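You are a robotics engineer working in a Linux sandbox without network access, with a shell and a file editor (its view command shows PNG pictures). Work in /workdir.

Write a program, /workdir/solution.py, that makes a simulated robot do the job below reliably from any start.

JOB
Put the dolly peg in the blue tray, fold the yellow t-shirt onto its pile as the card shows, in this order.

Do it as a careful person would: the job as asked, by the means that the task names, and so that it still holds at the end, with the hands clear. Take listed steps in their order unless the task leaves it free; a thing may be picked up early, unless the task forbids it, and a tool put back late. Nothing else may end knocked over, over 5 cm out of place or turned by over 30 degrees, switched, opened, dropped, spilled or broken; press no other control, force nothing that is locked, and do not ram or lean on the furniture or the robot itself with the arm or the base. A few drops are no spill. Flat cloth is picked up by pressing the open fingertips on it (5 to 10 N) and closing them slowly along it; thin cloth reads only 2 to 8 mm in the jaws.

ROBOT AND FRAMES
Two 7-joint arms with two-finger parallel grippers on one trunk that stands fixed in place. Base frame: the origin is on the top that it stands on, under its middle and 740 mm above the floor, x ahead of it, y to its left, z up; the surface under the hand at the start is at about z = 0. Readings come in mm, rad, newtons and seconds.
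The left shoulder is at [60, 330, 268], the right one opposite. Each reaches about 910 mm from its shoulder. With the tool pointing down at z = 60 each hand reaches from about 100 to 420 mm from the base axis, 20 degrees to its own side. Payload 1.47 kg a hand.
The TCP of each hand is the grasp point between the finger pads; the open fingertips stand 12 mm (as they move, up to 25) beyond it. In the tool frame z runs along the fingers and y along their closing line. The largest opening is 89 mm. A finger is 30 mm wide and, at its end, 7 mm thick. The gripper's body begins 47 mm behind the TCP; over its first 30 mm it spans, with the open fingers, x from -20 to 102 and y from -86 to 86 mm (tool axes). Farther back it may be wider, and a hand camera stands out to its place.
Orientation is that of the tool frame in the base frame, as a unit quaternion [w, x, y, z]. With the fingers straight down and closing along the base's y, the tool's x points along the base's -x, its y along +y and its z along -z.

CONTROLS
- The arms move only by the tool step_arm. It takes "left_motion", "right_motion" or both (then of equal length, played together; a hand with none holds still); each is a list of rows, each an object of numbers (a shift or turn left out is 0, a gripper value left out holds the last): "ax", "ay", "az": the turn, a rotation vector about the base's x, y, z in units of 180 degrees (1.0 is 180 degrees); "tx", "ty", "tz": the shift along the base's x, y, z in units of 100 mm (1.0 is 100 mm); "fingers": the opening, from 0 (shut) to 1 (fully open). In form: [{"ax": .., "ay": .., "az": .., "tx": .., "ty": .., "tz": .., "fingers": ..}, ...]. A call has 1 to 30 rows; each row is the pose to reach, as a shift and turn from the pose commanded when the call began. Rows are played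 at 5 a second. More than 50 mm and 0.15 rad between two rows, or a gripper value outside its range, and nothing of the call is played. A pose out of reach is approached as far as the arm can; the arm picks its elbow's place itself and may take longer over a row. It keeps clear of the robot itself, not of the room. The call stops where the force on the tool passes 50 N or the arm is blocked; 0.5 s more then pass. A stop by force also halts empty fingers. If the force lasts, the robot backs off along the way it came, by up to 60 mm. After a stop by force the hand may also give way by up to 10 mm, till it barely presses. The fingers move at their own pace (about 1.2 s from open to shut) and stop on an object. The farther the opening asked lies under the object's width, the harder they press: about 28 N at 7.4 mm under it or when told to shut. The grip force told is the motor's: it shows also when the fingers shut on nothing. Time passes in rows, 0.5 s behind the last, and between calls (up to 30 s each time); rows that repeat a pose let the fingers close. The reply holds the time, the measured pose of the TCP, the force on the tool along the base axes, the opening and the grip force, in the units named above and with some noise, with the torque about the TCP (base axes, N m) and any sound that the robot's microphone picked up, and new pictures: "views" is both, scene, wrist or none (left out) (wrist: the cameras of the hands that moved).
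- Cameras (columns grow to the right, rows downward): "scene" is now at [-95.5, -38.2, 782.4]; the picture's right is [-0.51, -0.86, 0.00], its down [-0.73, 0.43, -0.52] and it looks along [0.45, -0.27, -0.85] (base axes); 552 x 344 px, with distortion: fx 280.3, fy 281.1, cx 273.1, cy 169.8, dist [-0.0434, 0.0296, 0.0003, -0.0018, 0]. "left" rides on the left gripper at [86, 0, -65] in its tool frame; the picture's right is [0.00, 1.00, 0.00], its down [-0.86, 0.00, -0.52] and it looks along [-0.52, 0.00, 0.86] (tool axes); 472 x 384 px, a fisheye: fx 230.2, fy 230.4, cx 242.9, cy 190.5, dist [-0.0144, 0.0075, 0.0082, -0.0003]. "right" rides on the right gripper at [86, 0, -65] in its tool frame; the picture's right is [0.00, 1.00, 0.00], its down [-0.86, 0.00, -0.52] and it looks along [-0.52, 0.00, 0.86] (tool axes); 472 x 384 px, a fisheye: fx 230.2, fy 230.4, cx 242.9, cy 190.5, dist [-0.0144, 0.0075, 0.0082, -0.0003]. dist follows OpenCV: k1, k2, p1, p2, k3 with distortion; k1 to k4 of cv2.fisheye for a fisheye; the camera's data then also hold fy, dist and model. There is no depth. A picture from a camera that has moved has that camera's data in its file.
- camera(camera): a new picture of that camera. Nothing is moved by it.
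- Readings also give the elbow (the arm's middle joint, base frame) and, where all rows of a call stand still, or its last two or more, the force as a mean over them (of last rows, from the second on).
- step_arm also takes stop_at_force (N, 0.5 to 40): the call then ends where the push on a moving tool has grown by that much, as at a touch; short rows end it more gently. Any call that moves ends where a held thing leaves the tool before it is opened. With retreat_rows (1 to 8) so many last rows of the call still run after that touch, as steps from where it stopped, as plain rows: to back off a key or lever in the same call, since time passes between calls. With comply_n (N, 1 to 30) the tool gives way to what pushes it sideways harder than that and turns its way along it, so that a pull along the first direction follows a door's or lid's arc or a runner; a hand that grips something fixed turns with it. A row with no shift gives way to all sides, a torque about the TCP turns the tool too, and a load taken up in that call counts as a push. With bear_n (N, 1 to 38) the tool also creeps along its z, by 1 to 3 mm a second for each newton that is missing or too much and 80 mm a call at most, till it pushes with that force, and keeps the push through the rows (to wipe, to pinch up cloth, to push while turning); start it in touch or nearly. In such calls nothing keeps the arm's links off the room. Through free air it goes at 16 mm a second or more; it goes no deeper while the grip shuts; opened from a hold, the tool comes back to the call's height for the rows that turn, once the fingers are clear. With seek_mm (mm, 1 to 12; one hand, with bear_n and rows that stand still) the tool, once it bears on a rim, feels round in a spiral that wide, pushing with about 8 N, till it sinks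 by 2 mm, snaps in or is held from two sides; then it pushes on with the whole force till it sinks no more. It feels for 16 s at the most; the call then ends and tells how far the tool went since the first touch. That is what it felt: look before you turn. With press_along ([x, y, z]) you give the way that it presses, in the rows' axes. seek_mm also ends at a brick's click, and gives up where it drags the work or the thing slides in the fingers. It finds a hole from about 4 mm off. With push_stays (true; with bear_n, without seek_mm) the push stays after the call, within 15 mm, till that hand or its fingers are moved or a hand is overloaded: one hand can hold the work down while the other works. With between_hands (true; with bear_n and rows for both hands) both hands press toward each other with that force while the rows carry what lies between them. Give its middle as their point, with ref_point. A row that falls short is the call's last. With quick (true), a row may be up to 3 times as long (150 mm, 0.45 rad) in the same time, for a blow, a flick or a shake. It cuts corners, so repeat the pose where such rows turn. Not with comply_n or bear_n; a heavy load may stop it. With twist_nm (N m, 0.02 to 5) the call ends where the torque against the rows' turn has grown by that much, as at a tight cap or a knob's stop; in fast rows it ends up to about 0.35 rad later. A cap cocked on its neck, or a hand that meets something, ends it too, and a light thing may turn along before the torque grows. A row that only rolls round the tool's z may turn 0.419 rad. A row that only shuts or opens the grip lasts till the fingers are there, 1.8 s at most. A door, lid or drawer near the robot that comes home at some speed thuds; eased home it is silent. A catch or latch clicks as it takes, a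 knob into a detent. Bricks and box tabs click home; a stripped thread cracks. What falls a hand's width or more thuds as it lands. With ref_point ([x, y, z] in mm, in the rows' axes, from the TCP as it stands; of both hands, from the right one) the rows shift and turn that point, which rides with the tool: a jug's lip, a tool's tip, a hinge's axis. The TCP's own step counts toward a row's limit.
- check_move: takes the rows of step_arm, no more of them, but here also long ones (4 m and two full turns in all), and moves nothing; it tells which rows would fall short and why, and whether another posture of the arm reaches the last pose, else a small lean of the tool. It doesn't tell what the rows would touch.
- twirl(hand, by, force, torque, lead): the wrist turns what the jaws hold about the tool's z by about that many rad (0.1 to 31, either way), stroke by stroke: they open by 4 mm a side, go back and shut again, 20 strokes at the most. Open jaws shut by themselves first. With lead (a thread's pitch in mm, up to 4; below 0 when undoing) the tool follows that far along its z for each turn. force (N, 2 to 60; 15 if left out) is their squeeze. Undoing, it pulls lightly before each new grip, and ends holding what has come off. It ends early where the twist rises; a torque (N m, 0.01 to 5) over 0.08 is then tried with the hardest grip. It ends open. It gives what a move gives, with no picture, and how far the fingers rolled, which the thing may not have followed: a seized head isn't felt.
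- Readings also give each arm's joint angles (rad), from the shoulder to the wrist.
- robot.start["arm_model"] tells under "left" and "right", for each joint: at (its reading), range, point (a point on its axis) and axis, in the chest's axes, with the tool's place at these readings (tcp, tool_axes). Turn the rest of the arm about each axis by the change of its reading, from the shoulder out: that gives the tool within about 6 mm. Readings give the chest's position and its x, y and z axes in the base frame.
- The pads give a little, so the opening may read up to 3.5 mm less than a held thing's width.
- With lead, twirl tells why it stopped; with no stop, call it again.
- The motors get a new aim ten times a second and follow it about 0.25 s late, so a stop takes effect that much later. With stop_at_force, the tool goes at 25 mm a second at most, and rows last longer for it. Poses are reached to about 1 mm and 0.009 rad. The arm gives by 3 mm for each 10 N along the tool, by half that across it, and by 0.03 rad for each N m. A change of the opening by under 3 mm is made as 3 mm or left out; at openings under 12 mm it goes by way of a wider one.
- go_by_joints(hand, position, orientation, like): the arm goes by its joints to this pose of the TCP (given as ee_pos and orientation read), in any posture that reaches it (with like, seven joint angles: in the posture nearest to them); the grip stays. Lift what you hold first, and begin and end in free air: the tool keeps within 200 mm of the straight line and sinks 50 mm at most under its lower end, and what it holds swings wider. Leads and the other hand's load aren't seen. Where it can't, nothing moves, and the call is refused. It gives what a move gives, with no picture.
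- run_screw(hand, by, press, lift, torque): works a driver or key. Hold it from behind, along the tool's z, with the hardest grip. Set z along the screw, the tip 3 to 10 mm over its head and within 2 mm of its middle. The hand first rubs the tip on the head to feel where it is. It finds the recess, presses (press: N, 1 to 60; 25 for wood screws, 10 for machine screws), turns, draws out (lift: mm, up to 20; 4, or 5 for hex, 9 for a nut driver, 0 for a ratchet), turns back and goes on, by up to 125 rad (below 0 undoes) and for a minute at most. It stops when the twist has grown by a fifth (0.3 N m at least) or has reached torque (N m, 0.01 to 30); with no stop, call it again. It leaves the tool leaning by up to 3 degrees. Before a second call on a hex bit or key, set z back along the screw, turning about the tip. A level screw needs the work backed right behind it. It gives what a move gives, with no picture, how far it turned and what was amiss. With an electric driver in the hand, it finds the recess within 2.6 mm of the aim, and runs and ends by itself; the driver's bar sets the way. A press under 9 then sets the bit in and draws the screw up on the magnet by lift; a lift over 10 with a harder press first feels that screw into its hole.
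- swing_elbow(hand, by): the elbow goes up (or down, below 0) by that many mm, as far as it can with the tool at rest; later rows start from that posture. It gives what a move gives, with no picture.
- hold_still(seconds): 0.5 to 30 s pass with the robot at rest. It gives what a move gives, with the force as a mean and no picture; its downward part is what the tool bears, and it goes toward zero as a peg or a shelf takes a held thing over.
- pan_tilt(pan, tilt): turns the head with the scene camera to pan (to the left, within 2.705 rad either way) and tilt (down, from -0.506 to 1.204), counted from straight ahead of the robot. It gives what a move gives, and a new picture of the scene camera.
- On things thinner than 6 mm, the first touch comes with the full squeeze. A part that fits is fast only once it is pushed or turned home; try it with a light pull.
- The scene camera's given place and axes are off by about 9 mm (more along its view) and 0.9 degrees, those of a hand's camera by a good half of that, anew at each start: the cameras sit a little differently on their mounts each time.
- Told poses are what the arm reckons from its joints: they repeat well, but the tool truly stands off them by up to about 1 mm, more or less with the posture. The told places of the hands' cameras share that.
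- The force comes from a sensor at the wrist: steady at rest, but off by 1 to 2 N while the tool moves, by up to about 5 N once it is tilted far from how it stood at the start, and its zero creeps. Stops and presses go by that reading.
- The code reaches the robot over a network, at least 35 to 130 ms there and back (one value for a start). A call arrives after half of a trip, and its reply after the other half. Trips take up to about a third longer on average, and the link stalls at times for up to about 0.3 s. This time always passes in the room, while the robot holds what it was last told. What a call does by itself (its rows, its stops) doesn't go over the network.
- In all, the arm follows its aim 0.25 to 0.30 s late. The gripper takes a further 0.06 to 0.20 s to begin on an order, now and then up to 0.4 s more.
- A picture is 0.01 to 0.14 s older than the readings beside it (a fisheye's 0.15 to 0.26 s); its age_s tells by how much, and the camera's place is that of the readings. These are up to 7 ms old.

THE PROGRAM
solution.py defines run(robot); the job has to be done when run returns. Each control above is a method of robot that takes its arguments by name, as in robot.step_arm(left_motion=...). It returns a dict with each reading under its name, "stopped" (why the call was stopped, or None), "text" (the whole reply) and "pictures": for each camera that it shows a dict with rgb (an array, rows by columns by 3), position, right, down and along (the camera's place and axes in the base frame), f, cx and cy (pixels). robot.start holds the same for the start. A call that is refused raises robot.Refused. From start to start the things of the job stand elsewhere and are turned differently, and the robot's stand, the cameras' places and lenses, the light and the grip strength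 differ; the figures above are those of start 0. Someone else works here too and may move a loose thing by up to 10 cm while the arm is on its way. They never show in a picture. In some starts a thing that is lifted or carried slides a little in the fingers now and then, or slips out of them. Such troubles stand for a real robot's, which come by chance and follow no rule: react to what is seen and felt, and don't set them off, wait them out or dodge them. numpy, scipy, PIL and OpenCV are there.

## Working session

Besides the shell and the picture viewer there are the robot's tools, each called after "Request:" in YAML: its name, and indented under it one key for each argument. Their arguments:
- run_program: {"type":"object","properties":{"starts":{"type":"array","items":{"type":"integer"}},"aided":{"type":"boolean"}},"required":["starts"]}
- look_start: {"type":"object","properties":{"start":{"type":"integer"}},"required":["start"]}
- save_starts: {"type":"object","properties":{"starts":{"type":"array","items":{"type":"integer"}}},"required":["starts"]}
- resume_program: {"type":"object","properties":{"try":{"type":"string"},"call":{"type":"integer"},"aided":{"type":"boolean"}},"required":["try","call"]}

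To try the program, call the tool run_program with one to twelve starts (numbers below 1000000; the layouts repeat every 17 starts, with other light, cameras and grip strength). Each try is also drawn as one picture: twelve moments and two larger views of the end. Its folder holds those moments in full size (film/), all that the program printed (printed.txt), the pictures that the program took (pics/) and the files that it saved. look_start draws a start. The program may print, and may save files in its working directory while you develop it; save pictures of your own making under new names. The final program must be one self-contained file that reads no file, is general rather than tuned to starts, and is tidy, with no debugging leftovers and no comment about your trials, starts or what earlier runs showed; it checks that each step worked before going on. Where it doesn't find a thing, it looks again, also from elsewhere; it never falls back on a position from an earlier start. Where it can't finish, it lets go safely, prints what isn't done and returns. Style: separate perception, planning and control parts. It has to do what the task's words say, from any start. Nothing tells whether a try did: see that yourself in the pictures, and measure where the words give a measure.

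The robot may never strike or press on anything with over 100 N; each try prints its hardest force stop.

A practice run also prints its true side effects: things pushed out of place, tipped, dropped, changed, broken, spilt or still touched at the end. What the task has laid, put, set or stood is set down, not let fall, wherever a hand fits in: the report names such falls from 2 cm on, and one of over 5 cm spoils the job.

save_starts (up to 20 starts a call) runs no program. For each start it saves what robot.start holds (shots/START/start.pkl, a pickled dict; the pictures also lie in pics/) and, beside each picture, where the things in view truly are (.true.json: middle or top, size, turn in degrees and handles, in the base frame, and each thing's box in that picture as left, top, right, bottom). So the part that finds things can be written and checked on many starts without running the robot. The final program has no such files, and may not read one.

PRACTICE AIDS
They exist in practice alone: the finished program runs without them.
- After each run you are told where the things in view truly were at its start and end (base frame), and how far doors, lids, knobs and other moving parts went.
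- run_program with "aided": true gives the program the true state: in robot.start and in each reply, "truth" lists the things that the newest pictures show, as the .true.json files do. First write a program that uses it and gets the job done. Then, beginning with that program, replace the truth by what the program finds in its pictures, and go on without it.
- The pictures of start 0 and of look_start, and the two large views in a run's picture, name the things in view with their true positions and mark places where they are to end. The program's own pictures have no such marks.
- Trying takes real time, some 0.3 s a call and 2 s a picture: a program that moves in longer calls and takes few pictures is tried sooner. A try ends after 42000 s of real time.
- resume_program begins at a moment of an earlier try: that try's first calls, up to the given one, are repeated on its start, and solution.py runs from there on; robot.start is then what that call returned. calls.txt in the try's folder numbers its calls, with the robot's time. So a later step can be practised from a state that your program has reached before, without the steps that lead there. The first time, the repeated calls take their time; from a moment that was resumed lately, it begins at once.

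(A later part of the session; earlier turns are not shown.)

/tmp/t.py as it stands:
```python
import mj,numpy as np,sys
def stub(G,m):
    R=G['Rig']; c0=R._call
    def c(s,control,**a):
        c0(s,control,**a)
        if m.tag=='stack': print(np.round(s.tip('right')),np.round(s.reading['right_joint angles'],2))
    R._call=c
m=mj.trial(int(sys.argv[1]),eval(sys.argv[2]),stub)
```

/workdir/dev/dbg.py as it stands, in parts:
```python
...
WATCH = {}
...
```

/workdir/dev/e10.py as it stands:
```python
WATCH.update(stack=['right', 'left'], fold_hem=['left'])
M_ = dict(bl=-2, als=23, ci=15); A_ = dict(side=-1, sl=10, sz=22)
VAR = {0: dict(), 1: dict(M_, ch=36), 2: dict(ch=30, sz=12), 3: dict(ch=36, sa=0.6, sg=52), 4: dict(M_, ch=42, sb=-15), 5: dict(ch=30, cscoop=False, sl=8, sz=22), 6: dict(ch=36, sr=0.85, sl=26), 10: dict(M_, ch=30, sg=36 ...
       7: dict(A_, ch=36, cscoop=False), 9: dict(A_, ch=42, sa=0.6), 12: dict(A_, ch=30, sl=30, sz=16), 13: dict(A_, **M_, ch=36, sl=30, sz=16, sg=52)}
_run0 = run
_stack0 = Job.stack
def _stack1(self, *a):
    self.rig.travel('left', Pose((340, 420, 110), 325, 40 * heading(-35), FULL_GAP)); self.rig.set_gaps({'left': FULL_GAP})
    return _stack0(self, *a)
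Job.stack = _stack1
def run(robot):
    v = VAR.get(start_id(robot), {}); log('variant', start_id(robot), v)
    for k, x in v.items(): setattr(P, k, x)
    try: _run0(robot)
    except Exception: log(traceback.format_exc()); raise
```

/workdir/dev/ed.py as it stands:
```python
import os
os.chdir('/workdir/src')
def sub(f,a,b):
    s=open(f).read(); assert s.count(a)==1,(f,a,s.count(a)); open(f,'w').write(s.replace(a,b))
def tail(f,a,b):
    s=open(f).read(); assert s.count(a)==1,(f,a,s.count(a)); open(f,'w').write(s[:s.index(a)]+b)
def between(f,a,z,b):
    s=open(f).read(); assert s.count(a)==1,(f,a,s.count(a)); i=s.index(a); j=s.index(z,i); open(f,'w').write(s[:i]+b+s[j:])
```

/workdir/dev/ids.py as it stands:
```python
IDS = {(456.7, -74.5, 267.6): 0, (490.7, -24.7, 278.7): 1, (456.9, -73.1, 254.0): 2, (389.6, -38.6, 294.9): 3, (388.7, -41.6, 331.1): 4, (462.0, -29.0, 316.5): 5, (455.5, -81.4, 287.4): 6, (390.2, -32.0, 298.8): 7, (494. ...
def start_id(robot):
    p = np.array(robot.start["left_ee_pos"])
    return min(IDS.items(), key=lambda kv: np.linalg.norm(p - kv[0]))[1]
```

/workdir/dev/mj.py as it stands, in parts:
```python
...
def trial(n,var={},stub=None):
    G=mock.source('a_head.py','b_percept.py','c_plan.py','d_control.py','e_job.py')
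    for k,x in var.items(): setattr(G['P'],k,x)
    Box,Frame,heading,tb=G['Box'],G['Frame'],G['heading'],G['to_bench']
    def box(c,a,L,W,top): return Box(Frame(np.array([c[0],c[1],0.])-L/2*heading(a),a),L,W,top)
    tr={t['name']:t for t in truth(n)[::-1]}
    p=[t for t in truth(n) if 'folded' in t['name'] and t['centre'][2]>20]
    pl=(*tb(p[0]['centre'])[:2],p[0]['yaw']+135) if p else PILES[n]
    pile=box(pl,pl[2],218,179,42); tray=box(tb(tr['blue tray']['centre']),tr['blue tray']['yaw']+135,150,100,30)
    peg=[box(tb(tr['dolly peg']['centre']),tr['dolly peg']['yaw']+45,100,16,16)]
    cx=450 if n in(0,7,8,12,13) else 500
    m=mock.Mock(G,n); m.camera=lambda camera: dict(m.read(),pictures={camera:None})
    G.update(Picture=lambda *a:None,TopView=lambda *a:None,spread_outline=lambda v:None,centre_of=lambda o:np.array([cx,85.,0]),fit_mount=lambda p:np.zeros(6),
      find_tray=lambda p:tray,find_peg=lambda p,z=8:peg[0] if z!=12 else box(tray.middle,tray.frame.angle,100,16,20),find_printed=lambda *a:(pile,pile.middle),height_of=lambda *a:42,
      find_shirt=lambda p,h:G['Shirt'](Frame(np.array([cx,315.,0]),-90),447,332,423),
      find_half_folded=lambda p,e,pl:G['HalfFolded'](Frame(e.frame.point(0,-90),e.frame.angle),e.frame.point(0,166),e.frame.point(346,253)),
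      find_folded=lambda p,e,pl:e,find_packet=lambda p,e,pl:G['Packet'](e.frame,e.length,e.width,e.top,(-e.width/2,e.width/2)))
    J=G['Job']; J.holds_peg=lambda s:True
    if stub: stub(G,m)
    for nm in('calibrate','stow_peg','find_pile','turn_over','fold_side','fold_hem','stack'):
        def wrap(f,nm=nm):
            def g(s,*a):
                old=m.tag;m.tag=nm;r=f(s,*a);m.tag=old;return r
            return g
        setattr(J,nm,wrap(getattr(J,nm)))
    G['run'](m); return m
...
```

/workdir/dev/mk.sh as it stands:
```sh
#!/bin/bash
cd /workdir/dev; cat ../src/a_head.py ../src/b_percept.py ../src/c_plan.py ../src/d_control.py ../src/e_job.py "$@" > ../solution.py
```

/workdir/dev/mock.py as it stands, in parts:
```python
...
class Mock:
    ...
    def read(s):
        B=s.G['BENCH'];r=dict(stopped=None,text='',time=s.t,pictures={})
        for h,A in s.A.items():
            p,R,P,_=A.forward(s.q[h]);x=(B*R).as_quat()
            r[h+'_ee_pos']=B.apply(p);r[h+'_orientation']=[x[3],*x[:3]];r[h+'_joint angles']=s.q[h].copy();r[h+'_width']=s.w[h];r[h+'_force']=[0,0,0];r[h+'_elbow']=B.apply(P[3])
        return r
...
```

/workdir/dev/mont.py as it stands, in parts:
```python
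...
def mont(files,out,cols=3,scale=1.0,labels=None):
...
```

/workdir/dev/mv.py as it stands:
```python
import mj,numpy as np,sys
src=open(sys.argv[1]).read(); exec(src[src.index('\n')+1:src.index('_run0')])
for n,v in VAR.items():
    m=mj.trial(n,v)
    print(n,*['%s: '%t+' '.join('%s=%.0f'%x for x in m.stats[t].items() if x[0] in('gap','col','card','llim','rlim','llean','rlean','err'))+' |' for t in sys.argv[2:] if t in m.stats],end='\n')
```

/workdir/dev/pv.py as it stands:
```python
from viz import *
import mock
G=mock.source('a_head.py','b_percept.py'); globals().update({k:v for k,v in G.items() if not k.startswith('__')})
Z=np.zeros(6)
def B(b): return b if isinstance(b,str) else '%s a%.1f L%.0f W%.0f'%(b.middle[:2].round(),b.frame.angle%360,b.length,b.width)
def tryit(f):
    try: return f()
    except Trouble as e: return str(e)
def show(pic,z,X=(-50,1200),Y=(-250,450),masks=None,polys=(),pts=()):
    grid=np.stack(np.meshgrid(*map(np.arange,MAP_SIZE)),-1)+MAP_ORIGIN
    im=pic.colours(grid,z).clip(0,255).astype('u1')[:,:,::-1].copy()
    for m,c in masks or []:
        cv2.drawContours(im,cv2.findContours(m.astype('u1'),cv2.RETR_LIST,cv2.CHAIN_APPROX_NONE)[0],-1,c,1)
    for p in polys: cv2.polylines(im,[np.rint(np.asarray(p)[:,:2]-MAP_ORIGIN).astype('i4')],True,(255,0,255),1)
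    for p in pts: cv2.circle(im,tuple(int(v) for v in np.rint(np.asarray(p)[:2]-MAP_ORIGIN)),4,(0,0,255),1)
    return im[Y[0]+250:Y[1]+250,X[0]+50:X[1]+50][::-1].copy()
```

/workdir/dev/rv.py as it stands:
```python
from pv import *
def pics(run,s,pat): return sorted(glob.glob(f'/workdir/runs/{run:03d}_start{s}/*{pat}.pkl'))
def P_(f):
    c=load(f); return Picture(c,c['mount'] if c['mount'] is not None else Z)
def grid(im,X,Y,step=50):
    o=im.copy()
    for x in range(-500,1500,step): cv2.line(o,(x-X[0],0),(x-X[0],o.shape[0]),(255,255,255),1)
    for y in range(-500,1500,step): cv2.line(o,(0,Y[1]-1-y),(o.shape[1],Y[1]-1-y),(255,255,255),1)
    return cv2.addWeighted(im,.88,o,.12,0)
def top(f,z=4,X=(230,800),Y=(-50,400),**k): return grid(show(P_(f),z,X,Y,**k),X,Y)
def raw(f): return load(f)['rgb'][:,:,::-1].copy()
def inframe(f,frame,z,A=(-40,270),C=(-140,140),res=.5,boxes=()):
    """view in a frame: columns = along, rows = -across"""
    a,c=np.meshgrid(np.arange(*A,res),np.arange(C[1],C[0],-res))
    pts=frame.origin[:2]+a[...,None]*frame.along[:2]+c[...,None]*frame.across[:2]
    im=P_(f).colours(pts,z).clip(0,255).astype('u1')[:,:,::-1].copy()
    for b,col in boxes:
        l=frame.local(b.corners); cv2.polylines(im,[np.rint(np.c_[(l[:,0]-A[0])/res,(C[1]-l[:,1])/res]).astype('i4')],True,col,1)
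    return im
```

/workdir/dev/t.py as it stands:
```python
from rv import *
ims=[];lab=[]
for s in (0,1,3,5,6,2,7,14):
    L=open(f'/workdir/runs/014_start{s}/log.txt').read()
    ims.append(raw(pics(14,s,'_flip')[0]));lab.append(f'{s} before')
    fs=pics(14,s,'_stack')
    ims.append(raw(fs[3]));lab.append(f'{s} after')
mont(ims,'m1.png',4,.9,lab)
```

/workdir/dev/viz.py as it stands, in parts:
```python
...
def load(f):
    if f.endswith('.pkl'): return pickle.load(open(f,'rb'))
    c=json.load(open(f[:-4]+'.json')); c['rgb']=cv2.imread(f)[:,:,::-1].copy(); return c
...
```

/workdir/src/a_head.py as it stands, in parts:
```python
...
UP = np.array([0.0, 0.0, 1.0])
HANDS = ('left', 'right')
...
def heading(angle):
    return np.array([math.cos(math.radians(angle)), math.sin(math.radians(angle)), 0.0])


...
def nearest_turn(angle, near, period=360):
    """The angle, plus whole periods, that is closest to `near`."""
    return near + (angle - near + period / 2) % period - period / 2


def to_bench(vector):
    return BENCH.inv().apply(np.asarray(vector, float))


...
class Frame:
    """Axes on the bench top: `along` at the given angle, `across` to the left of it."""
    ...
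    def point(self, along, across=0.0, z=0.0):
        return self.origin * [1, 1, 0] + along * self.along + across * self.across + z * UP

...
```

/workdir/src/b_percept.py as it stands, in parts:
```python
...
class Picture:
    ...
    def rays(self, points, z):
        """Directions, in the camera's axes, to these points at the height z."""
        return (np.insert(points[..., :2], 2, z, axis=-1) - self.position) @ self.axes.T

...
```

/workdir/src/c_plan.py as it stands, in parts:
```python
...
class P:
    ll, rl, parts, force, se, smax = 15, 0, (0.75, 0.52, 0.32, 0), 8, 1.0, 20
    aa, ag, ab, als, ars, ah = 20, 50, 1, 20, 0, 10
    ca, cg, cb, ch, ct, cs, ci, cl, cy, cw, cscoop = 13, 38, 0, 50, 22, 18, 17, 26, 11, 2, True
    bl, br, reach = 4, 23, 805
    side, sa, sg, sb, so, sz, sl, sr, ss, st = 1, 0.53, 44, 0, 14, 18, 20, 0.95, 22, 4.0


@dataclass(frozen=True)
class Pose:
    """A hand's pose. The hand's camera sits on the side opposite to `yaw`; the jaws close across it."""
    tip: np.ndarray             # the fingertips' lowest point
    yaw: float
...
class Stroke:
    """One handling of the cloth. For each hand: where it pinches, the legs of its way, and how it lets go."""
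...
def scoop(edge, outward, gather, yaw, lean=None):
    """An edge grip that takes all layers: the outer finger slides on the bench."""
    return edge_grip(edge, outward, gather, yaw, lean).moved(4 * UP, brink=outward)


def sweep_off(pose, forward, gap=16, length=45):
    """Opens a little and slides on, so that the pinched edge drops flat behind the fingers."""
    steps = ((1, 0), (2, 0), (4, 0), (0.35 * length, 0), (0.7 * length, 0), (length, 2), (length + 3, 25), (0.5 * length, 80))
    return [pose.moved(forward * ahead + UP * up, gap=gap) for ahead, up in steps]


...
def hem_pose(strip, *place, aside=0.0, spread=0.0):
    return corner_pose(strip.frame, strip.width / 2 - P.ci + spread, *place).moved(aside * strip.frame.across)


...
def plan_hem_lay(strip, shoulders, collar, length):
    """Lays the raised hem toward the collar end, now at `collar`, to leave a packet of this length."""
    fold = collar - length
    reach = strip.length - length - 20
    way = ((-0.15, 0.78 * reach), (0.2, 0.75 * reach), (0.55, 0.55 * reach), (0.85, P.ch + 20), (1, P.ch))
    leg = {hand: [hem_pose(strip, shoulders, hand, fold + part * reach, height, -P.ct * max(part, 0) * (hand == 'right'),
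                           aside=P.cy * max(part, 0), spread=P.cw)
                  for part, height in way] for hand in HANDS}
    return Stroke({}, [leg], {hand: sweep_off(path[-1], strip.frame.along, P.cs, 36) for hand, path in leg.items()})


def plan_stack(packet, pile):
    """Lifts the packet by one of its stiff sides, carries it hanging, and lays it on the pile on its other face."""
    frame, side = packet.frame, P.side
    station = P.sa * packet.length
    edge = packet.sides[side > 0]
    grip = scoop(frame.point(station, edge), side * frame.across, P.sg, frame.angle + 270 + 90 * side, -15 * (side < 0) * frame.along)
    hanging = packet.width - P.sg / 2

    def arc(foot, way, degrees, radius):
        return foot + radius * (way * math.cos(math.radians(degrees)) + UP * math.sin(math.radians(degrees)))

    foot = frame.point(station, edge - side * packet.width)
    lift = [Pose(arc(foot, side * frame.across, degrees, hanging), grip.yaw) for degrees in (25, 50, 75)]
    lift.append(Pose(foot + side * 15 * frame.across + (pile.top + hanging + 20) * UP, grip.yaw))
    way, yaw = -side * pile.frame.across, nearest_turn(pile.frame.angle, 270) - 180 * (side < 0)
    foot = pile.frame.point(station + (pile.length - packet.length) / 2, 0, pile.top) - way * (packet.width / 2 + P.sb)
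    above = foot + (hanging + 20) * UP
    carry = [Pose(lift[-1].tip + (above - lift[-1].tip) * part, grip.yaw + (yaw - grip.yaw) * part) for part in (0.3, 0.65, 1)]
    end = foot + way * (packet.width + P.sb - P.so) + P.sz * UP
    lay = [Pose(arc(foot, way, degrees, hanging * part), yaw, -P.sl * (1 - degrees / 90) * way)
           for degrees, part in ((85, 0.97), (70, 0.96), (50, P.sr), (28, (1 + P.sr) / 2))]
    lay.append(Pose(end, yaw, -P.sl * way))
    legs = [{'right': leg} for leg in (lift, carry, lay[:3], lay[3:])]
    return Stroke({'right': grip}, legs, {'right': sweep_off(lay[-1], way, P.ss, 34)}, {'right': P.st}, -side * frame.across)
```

View /workdir/dev/m1.png

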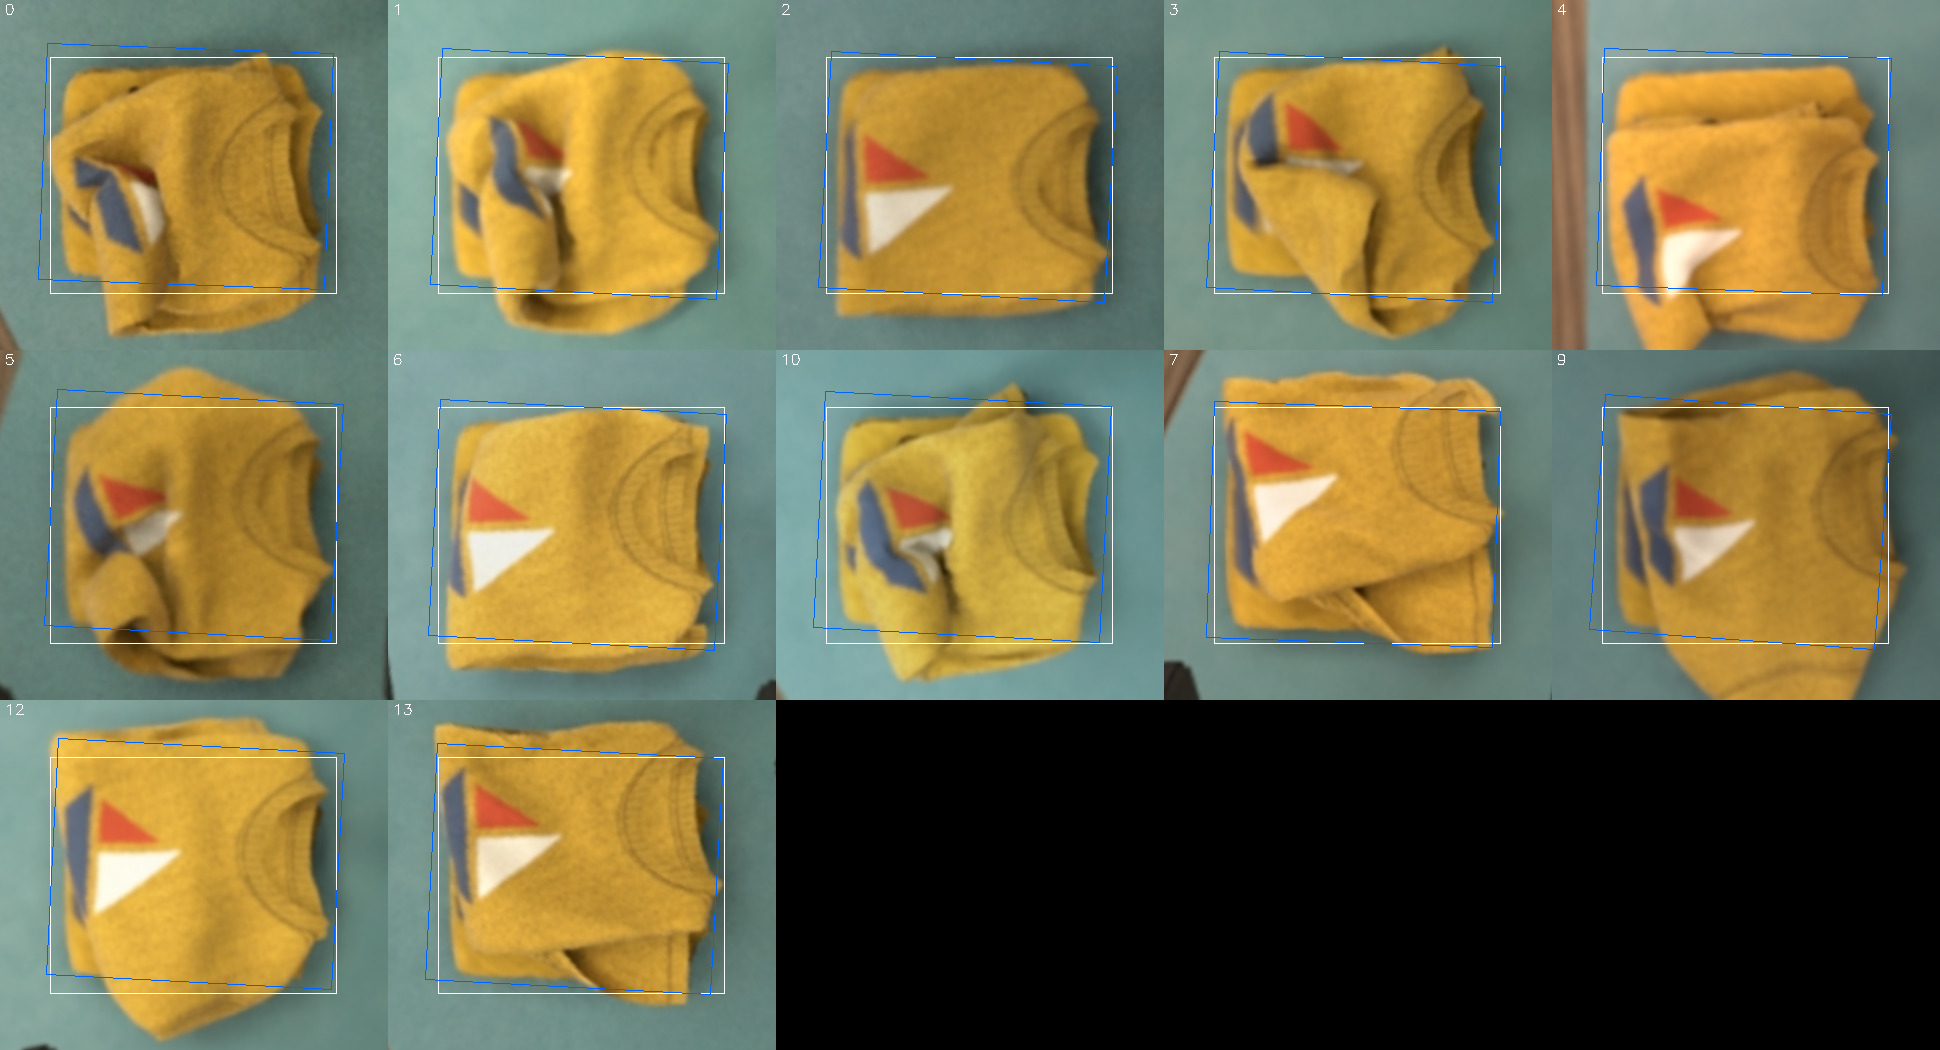

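View /workdir/dev/m2.png

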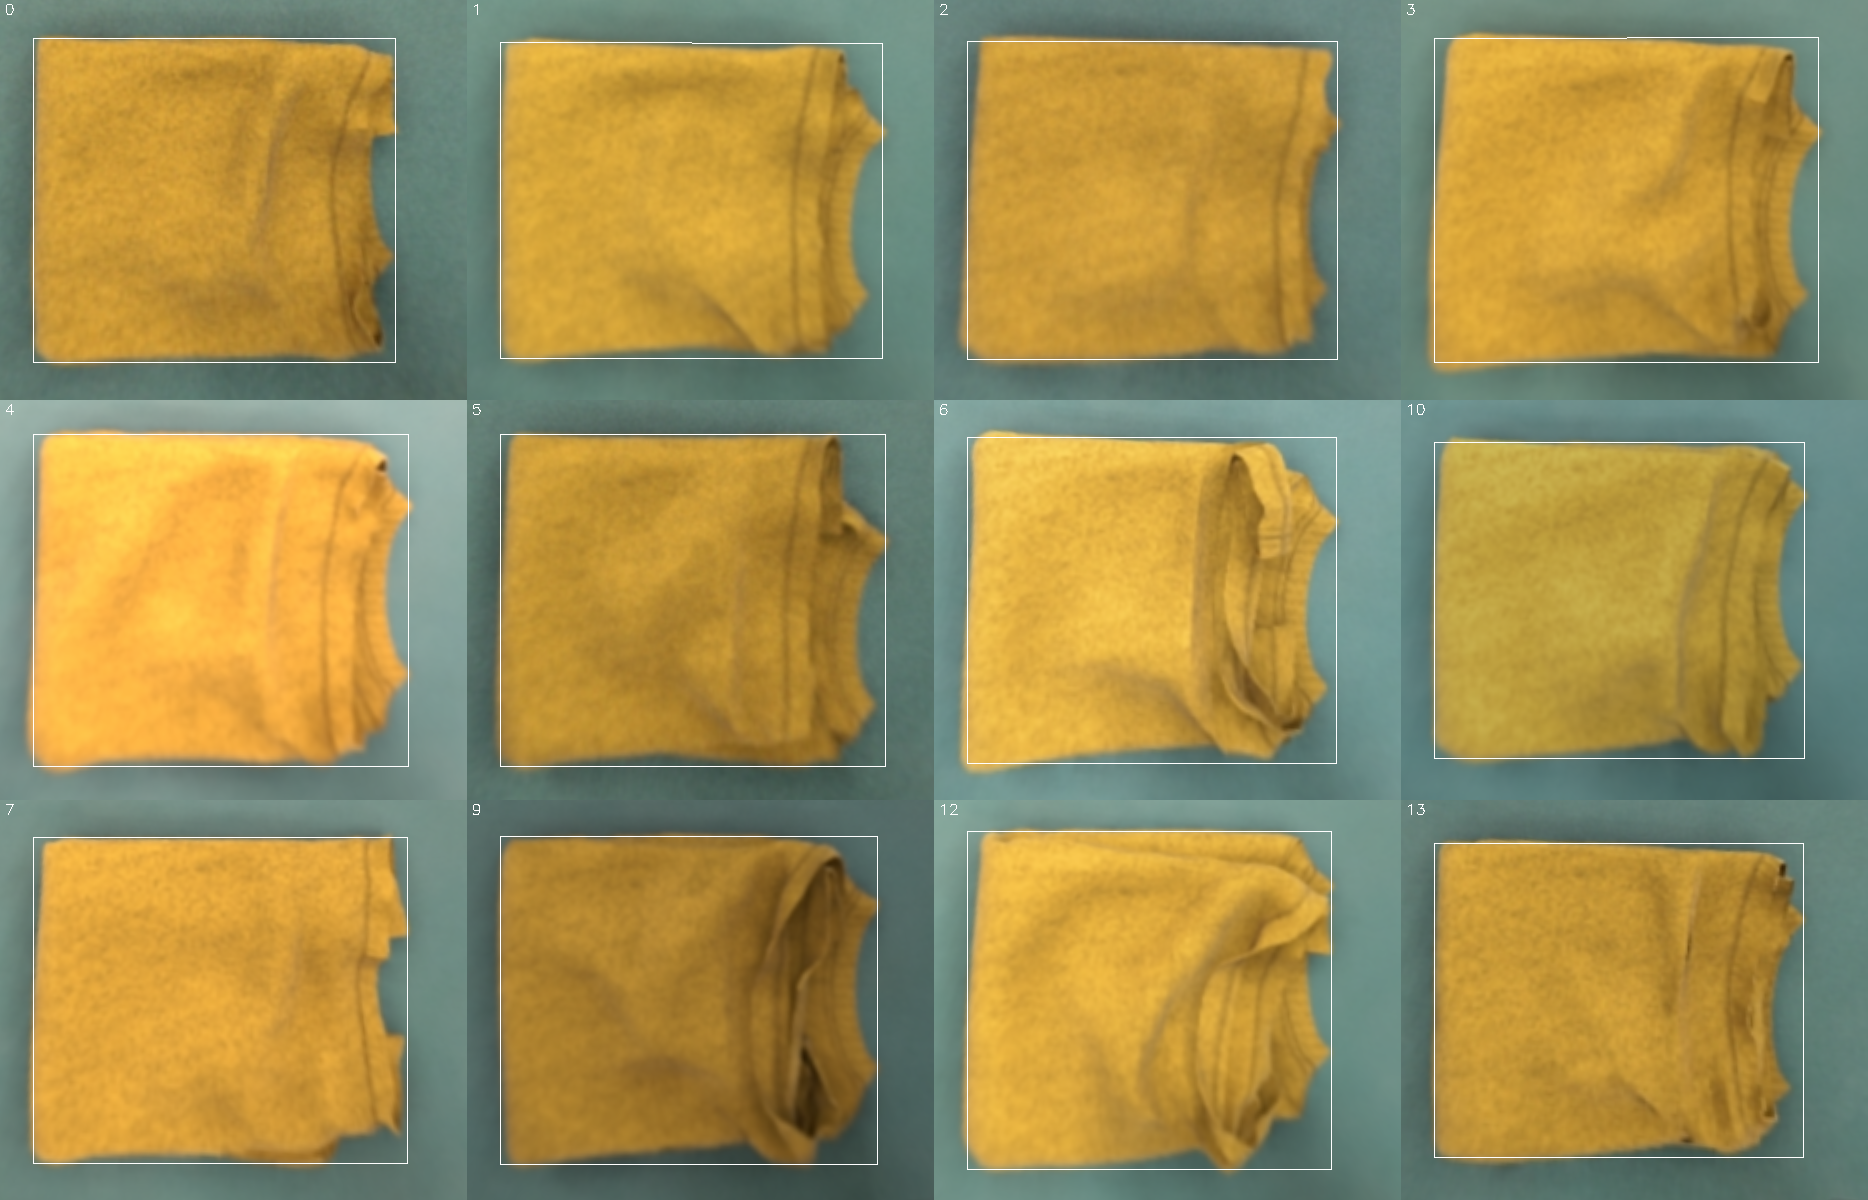

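```bash
cd /workdir/dev; cat > t9.py <<'EOF'
from rv import *
run=int(sys.argv[1]);ims=[];lab=[]
def aim(f,target,size=170,px=300):
    p=P_(f);w=target-p.position;d=np.linalg.norm(w);w/=d;u=np.cross(w,UP);u/=np.linalg.norm(u);v=np.cross(w,u)
    a,b=np.meshgrid(*[np.linspace(-size,size,px)]*2);rays=(w*d+a[...,None]*u+b[...,None]*v)@p.axes.T
    s=p.shot;o=np.hypot(rays[...,0],rays[...,1])+1e-9;an=np.arctan2(o,rays[...,2]);sc=an*np.polyval([*s['dist'][::-1],1],an**2)/o
    return cv2.remap(s['rgb'],(s['f']*rays[...,0]*sc+s['cx']).astype('f4'),(s['fy']*rays[...,1]*sc+s['cy']).astype('f4'),cv2.INTER_CUBIC)[:,:,::-1].copy()
def shirt(f): return to_bench([t for t in load(f)['truth'] if t['name']=='yellow t-shirt'][0]['centre'])
if __name__=='__main__':
  for s in map(int,sys.argv[2:]):
    fs=pics(run,s,'_stack_*')
    for f in [f for f in fs if 'left' in f][-5:-1]: ims.append(aim(f,shirt(f)+20*UP,px=260));lab.append(str(s))
    for f in [f for f in fs if 'right' in f][-5:-2]: ims.append(cv2.resize(raw(f)[40:,64:408],(260,260)));lab.append('')
  mont(ims,'m1.png',7,1,lab)
EOF
python3 t9.py 18 0 1 2 3 5 6 10
```

```text
(no output)
```

View /workdir/dev/m1.png

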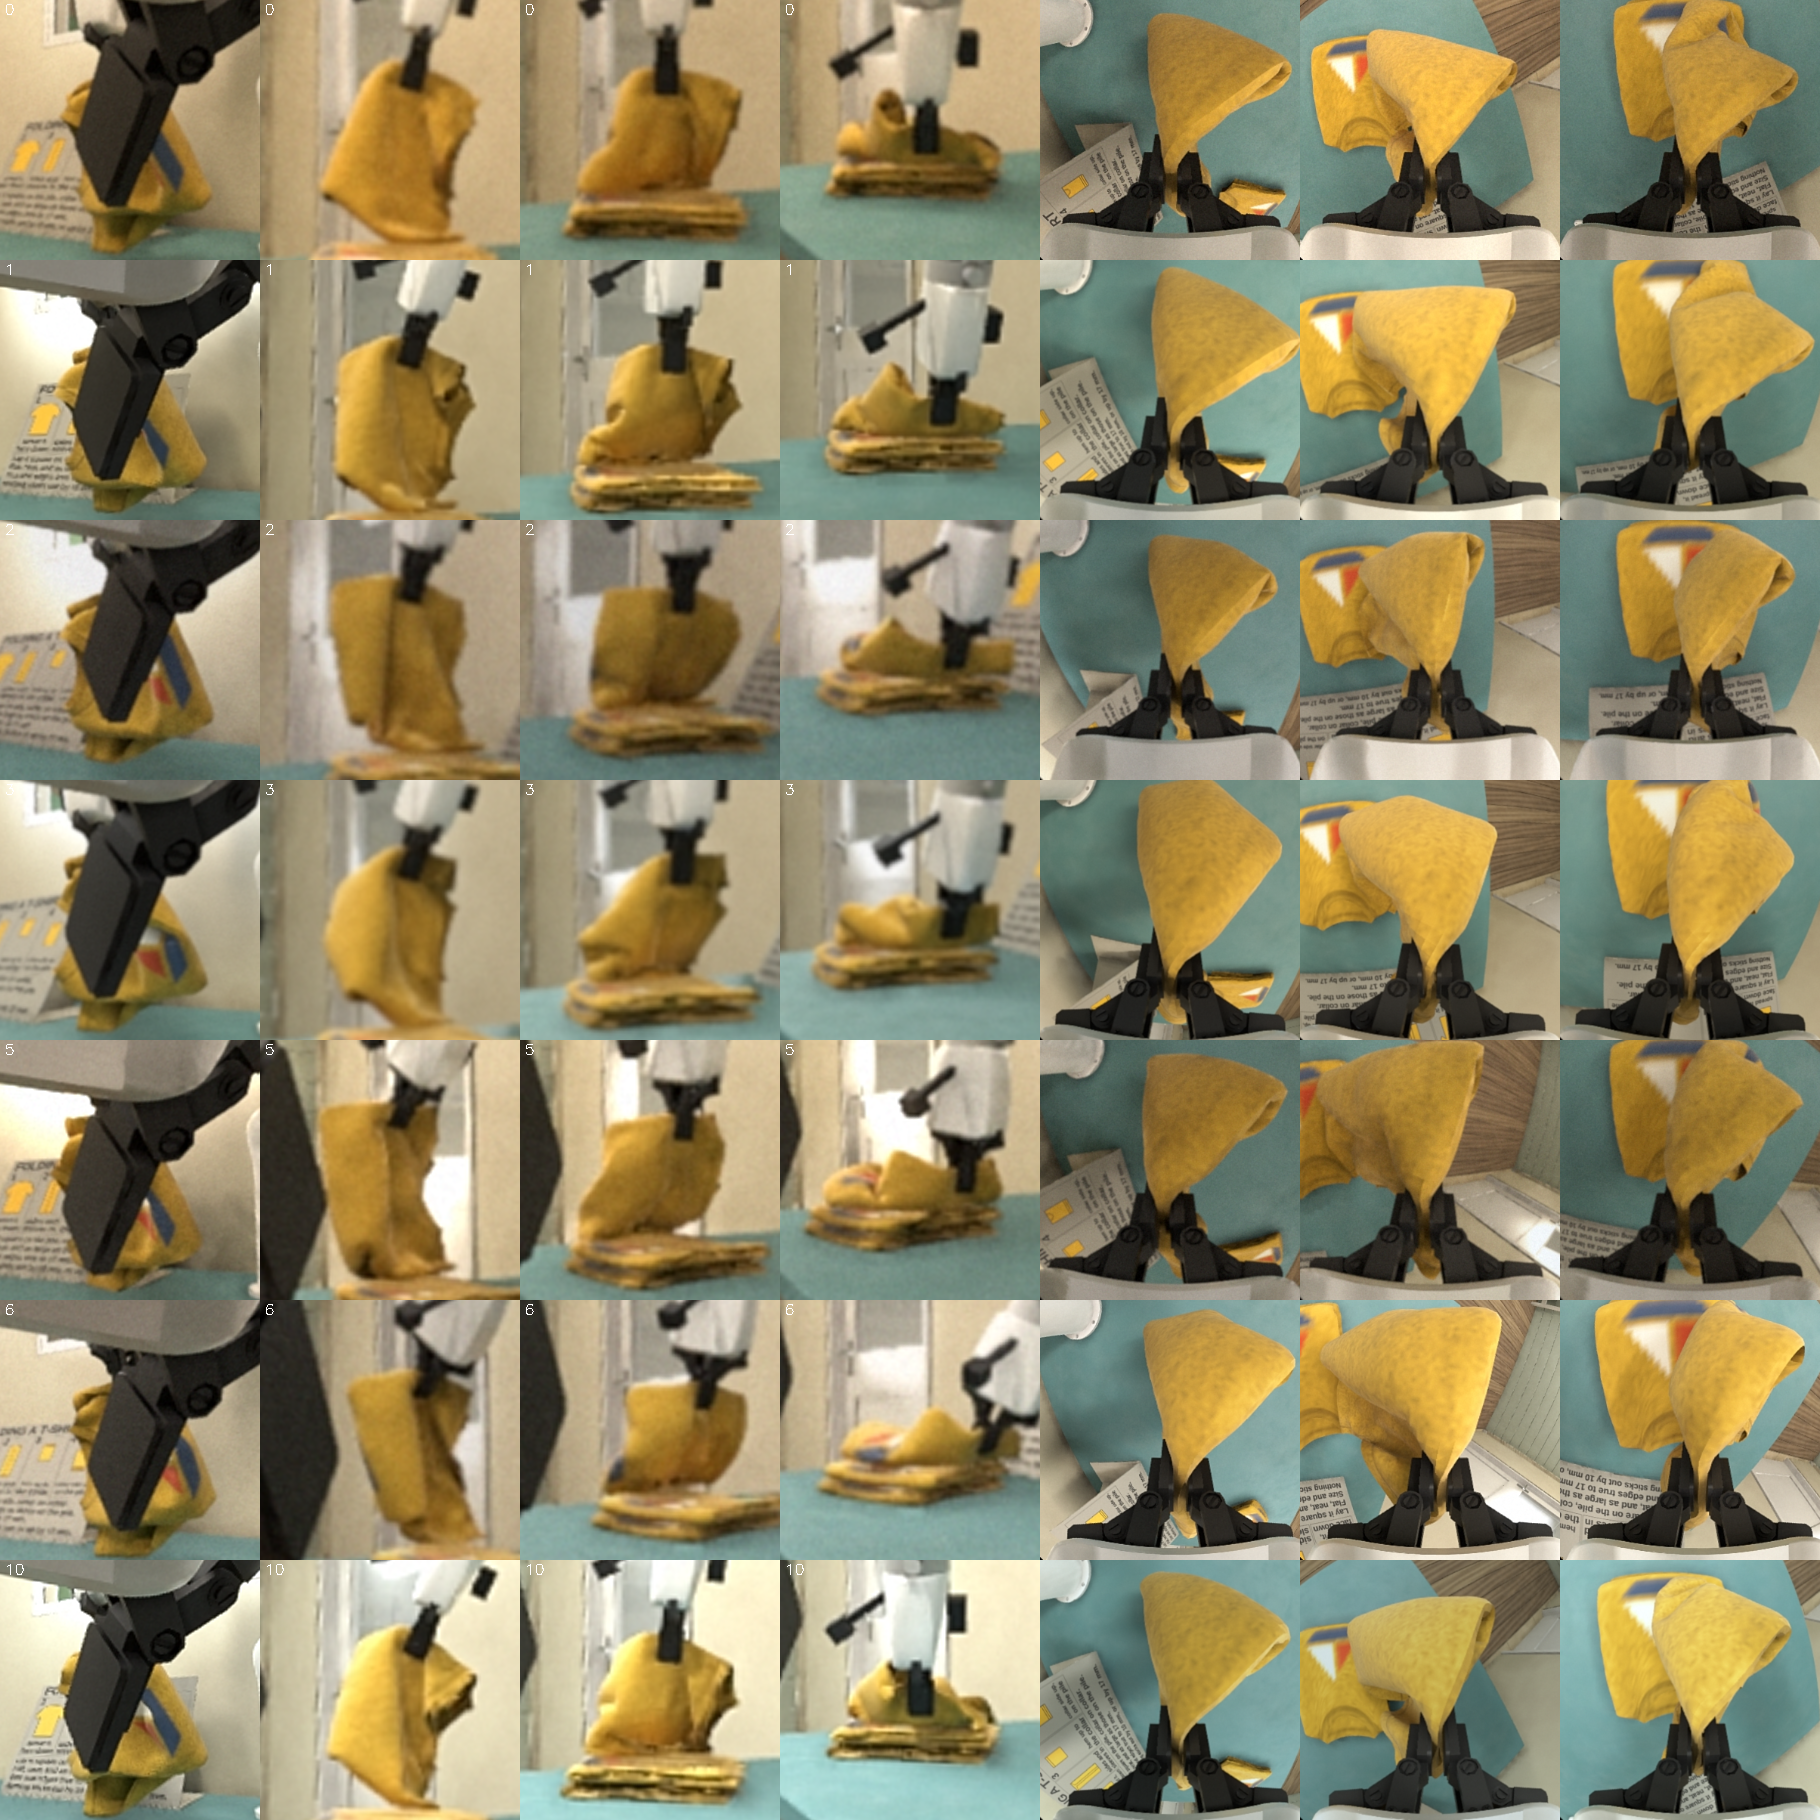

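```bash
cd /workdir/dev; python3 - <<'EOF'
from ed import *
tail('c_plan.py','def plan_stack(packet, pile):','''def plan_stack(packet, pile):
    """Lifts the packet by one of its stiff sides, trails it to the pile, and lays it there on its other face."""
    frame, side = packet.frame, P.side
    station = P.sa * packet.length
    edge = packet.sides[side > 0]
    grip = scoop(frame.point(station, edge), side * frame.across, P.sg, frame.angle + 270 + 90 * side, -15 * (side < 0) * frame.along)
    hanging = packet.width - P.sg / 2 - 6
    first, last = frame.angle + 90, nearest_turn(pile.frame.angle + 90, 0)
    approach = float(np.clip(last, -25, 12))
    near = Frame(pile.frame.point(station + (pile.length - packet.length) / 2 + P.sx, -packet.width / 2), last)

    def pose(tip, angle, lean=P.sp):
        return Pose(tip, angle + 180 + 90 * side, side * lean * heading(angle))

    def arc(foot, way, degrees, radius):
        return foot + radius * (way * math.cos(math.radians(degrees)) + UP * math.sin(math.radians(degrees)))

    before = near.origin - 100 * heading(approach)
    if side > 0:
        start = grip.tip * [1, 1, 0]
        raised = start + 40 * heading(first - 25)
        trail = [pose(start + 8 * heading(first) + 60 * UP, first, P.sp / 2), pose(raised + P.sh * UP, first - 20),
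                 pose((raised + before) / 2 + [0, 20, P.sh], (first - 20 + approach) / 2 - 15), pose(before + (P.sh + 10) * UP, approach)]
        high = pile.top + hanging + P.sc
        climb = [pose(near.point(-10, 0, high - 42), (approach + last) / 2), pose(near.point(35, 0, high - 6), last),
                 pose(near.point(packet.width - 45, 0, high), last), pose(near.point(packet.width + P.sb, 0, pile.top + hanging + 8), last)]
        foot, way = near.point(packet.width + P.sb, 0, pile.top), -near.along
        lay = [pose(arc(foot, way, degrees, hanging * part), last, P.sp + (P.sl - P.sp) * (1 - degrees / 90))
               for degrees, part in ((78, 0.98), (62, 0.95), (45, P.sr), (25, (1 + P.sr) / 2))]
        lay.append(pose(near.point(P.so, 0, pile.top + P.sz), last, P.sl))
        legs = [trail, climb + lay[:2], lay[2:]]
    else:
        foot, way = frame.point(station, edge + packet.width), near.along
        raised = foot + 55 * heading(first - 35)
        turn = [pose(arc(foot, -frame.across, degrees, hanging * part), first, 0) for degrees, part in ((25, 1), (50, 1), (78, 0.99))]
        turn.append(pose(raised + (hanging - 22) * UP, first - 28))
        trail = [pose((raised + before) / 2 + [0, 10, P.sh], (first - 28 + approach) / 2 - 15), pose(before + (P.sh + 10) * UP, approach)]
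        climb = [pose(near.point(-5, 0, hanging + P.sc), last), pose(near.point(45, 0, pile.top + hanging - 32 + P.sc), last),
                 pose(near.point(105, 0, pile.top + hanging - 62 + P.sc), last)]
        lay = [pose(near.point(140, 0, pile.top + 55), last, P.sl), pose(near.point(packet.width - P.so, 0, pile.top + P.sz), last, P.sl)]
        legs = [turn, trail, climb, lay]
    return Stroke({'right': grip}, [{'right': leg} for leg in legs], {'right': sweep_off(lay[-1], way, P.ss, 40)}, {'right': P.st}, -side * frame.across)
''')
between('c_plan.py',"    side, sa, sg","\n\n@dataclass(frozen=True)\nclass Pose","    side, sa, sg, sb, so, sz, sl, sr, ss, st = 1, 0.47, 44, 8, 32, 14, 20, 0.92, 22, 4.0\n    sp, sh, sc, sx = 15, 100, -10, 6\n    cf, ce = 1.0, 0\n")
between('c_plan.py',"    fold = collar - length\n    reach","    return Stroke({}, [leg], {hand: sweep_off(path[-1]",'''    end = collar - (2 * length - strip.length + 31 + 0.75 * P.ch) + P.ce
    way = ((200, 58), (140, 44), (80, 22), (34, 6), (0, 0))
    leg = {hand: [hem_pose(strip, shoulders, hand, end - short, P.ch + P.cf * above, -P.ct * max(1 - short / 175, 0) * (hand == 'right'),
                           aside=P.cy * max(1 - short / 175, 0), spread=P.cw)
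                  for short, above in way] for hand in HANDS}
''')
sub('c_plan.py',"13, 38, 0, 50, 22, 18, 17, 26, 11, 2, True","13, 38, 0, 50, 22, 18, 17, 2, 11, 2, True")
EOF
cd /workdir/dev; grep -n "P.cl" ../src/*.py; cat > e11.py <<'EOF'
WATCH.update(stack=['right', 'left'])
A_ = dict(side=-1, sl=15, sz=18, sp=10, sa=0.52)
VAR = {0: dict(), 1: dict(sa=0.42, ch=40), 2: dict(sp=25, cf=1.4), 3: dict(sa=0.42, sp=25, sc=-20, cg=44, ca=16), 4: dict(sp=5, ch=40, cf=0.7), 5: dict(sg=54, so=37, sh=75, ch=58, cg=44, ca=16), 6: dict(sc=-20, sr=0.85, sl=26, ch=40, cf=1.4),
       7: dict(A_), 9: dict(A_, sc=-25, ch=58), 10: dict(A_, sh=75, cg=44, ca=16, ch=40), 12: dict(A_, sg=54, so=37, cf=0.7), 13: dict(A_, sc=0, sp=0, sa=0.58, cg=44, ca=16)}
EOF
sed -n '/^_run0/,$p' e10.py >> e11.py; python3 mv.py e11.py fold_hem stack
```

```text
../src/e_job.py:155:        length = self.pile.length + P.cl
0 fold_hem: gap=45 col=131 card=98 llim=90 llean=-26 rlim=20 rlean=-22 err=-0 | stack: gap=242 col=284 card=107 llim=112 llean=-0 rlim=79 rlean=-28 err=-0 |
1 fold_hem: gap=54 col=137 card=100 llim=90 llean=-27 rlim=21 rlean=-22 err=-0 | stack: gap=227 col=294 card=99 llim=112 llean=-0 rlim=82 rlean=-30 err=-0 |
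2 fold_hem: gap=47 col=132 card=100 llim=90 llean=-26 rlim=20 rlean=-22 err=-0 | stack: gap=240 col=286 card=98 llim=112 llean=-0 rlim=66 rlean=-28 err=-0 |
3 fold_hem: gap=45 col=131 card=98 llim=90 llean=-26 rlim=20 rlean=-22 err=-0 | stack: gap=231 col=284 card=102 llim=112 llean=-0 rlim=64 rlean=-31 err=-0 |
4 fold_hem: gap=46 col=131 card=91 llim=90 llean=-28 rlim=19 rlean=-22 err=-0 | stack: gap=241 col=284 card=103 llim=112 llean=-0 rlim=79 rlean=-40 err=-0 |
5 fold_hem: gap=47 col=131 card=105 llim=90 llean=-25 rlim=20 rlean=-22 err=-0 | stack: gap=242 col=285 card=101 llim=112 llean=-0 rlim=78 rlean=-38 err=-0 |
6 fold_hem: gap=46 col=131 card=91 llim=89 llean=-28 rlim=19 rlean=-22 err=-0 | stack: gap=241 col=284 card=91 llim=112 llean=-0 rlim=79 rlean=-41 err=-0 |
7 fold_hem: gap=45 col=131 card=98 llim=90 llean=-26 rlim=20 rlean=-22 err=-0 | stack: gap=288 col=174 card=82 llim=112 llean=-0 rlim=34 rlean=-28 err=-0 |
9 fold_hem: gap=45 col=131 card=103 llim=90 llean=-25 rlim=20 rlean=-22 err=-0 | stack: gap=287 col=174 card=54 llim=112 llean=-0 rlim=34 rlean=-28 err=-0 |
10 fold_hem: gap=48 col=133 card=95 llim=90 llean=-28 rlim=20 rlean=-22 err=-0 | stack: gap=285 col=178 card=50 llim=112 llean=-0 rlim=35 rlean=-28 err=-0 |
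12 fold_hem: gap=46 col=131 card=98 llim=90 llean=-26 rlim=20 rlean=-22 err=-0 | stack: gap=286 col=178 card=73 llim=112 llean=-0 rlim=35 rlean=-28 err=-0 |
13 fold_hem: gap=45 col=131 card=98 llim=89 llean=-26 rlim=20 rlean=-22 err=-0 | stack: gap=298 col=184 card=58 llim=112 llean=-0 rlim=34 rlean=-28 err=-0 |
```

```bash
cd /workdir/dev; ./mk.sh dbg.py ids.py e11.py; python3 -c "import ast;ast.parse(open('/workdir/solution.py').read())"; PYTHONPATH=.:$PYTHONPATH python3 /tmp/t.py 0 "dict()" | tail -12;  PYTHONPATH=.:$PYTHONPATH python3 /tmp/t.py 7 "dict(side=-1, sl=15, sz=18, sp=10, sa=0.52)" | tail -10
```

```text
[507. 209.   6.] [ 0.32  0.52 -0.02  1.91 -0.07  1.02 -1.75]
[507. 209.   6.] [ 0.32  0.54 -0.02  1.88 -0.07  1.06 -1.75]
[507. 209.   6.] [ 0.32  0.54 -0.02  1.88 -0.07  1.06 -1.75]
[507. 209.  29.] [ 0.26  0.27 -0.    2.27  0.    0.61 -1.83]
[579. 245. 102.] [ 0.34  0.19 -0.13  2.2  -0.21  0.53 -0.88]
[715. 220. 112.] [ 0.32  0.49 -0.32  1.72 -0.13  0.88 -0.22]
[920. 119. 189.] [-0.07  0.81 -0.34  1.01  0.01  1.19 -0.61]
[834. 163.  63.] [ 0.17  0.73 -0.39  1.55 -0.1   0.76 -0.35]
[816. 172. 143.] [ 0.23  0.59 -0.41  1.52 -0.12  0.92 -0.35]
[853. 112. 277.] [-0.3   0.21  0.    1.77  0.    0.68 -0.  ]
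[853. 112. 277.] [-0.3   0.21  0.    1.77  0.    0.68 -0.  ]
[853. 112. 277.] [-0.3   0.21  0.    1.77  0.    0.68 -0.  ]
[477.  55.  10.] [-0.01 -0.06 -0.04  2.82  1.07  0.47 -0.04]
[477.  55.  33.] [-0.06 -0.05  0.04  2.65  0.35  0.71  0.73]
[565. 260. 146.] [ 0.04  0.43  0.2   1.63 -0.05  1.27  1.78]
[724.  77. 111.] [-0.25  0.41 -0.02  1.75  0.07  1.15  1.84]
[916. 144. 143.] [-0.3   0.91 -0.    0.9   0.01  1.21  1.59]
[969. 169.  67.] [-0.31  1.07 -0.    0.89  0.01  0.89  1.59]
[986. 178. 148.] [-0.31  0.99 -0.    0.85  0.01  0.9   1.59]
[866. 128. 277.] [-0.29  0.27  0.    1.68  0.    0.7   0.  ]
[866. 128. 277.] [-0.29  0.27  0.    1.68  0.    0.7   0.  ]
[866. 128. 277.] [-0.29  0.27  0.    1.68  0.    0.7   0.  ]
```

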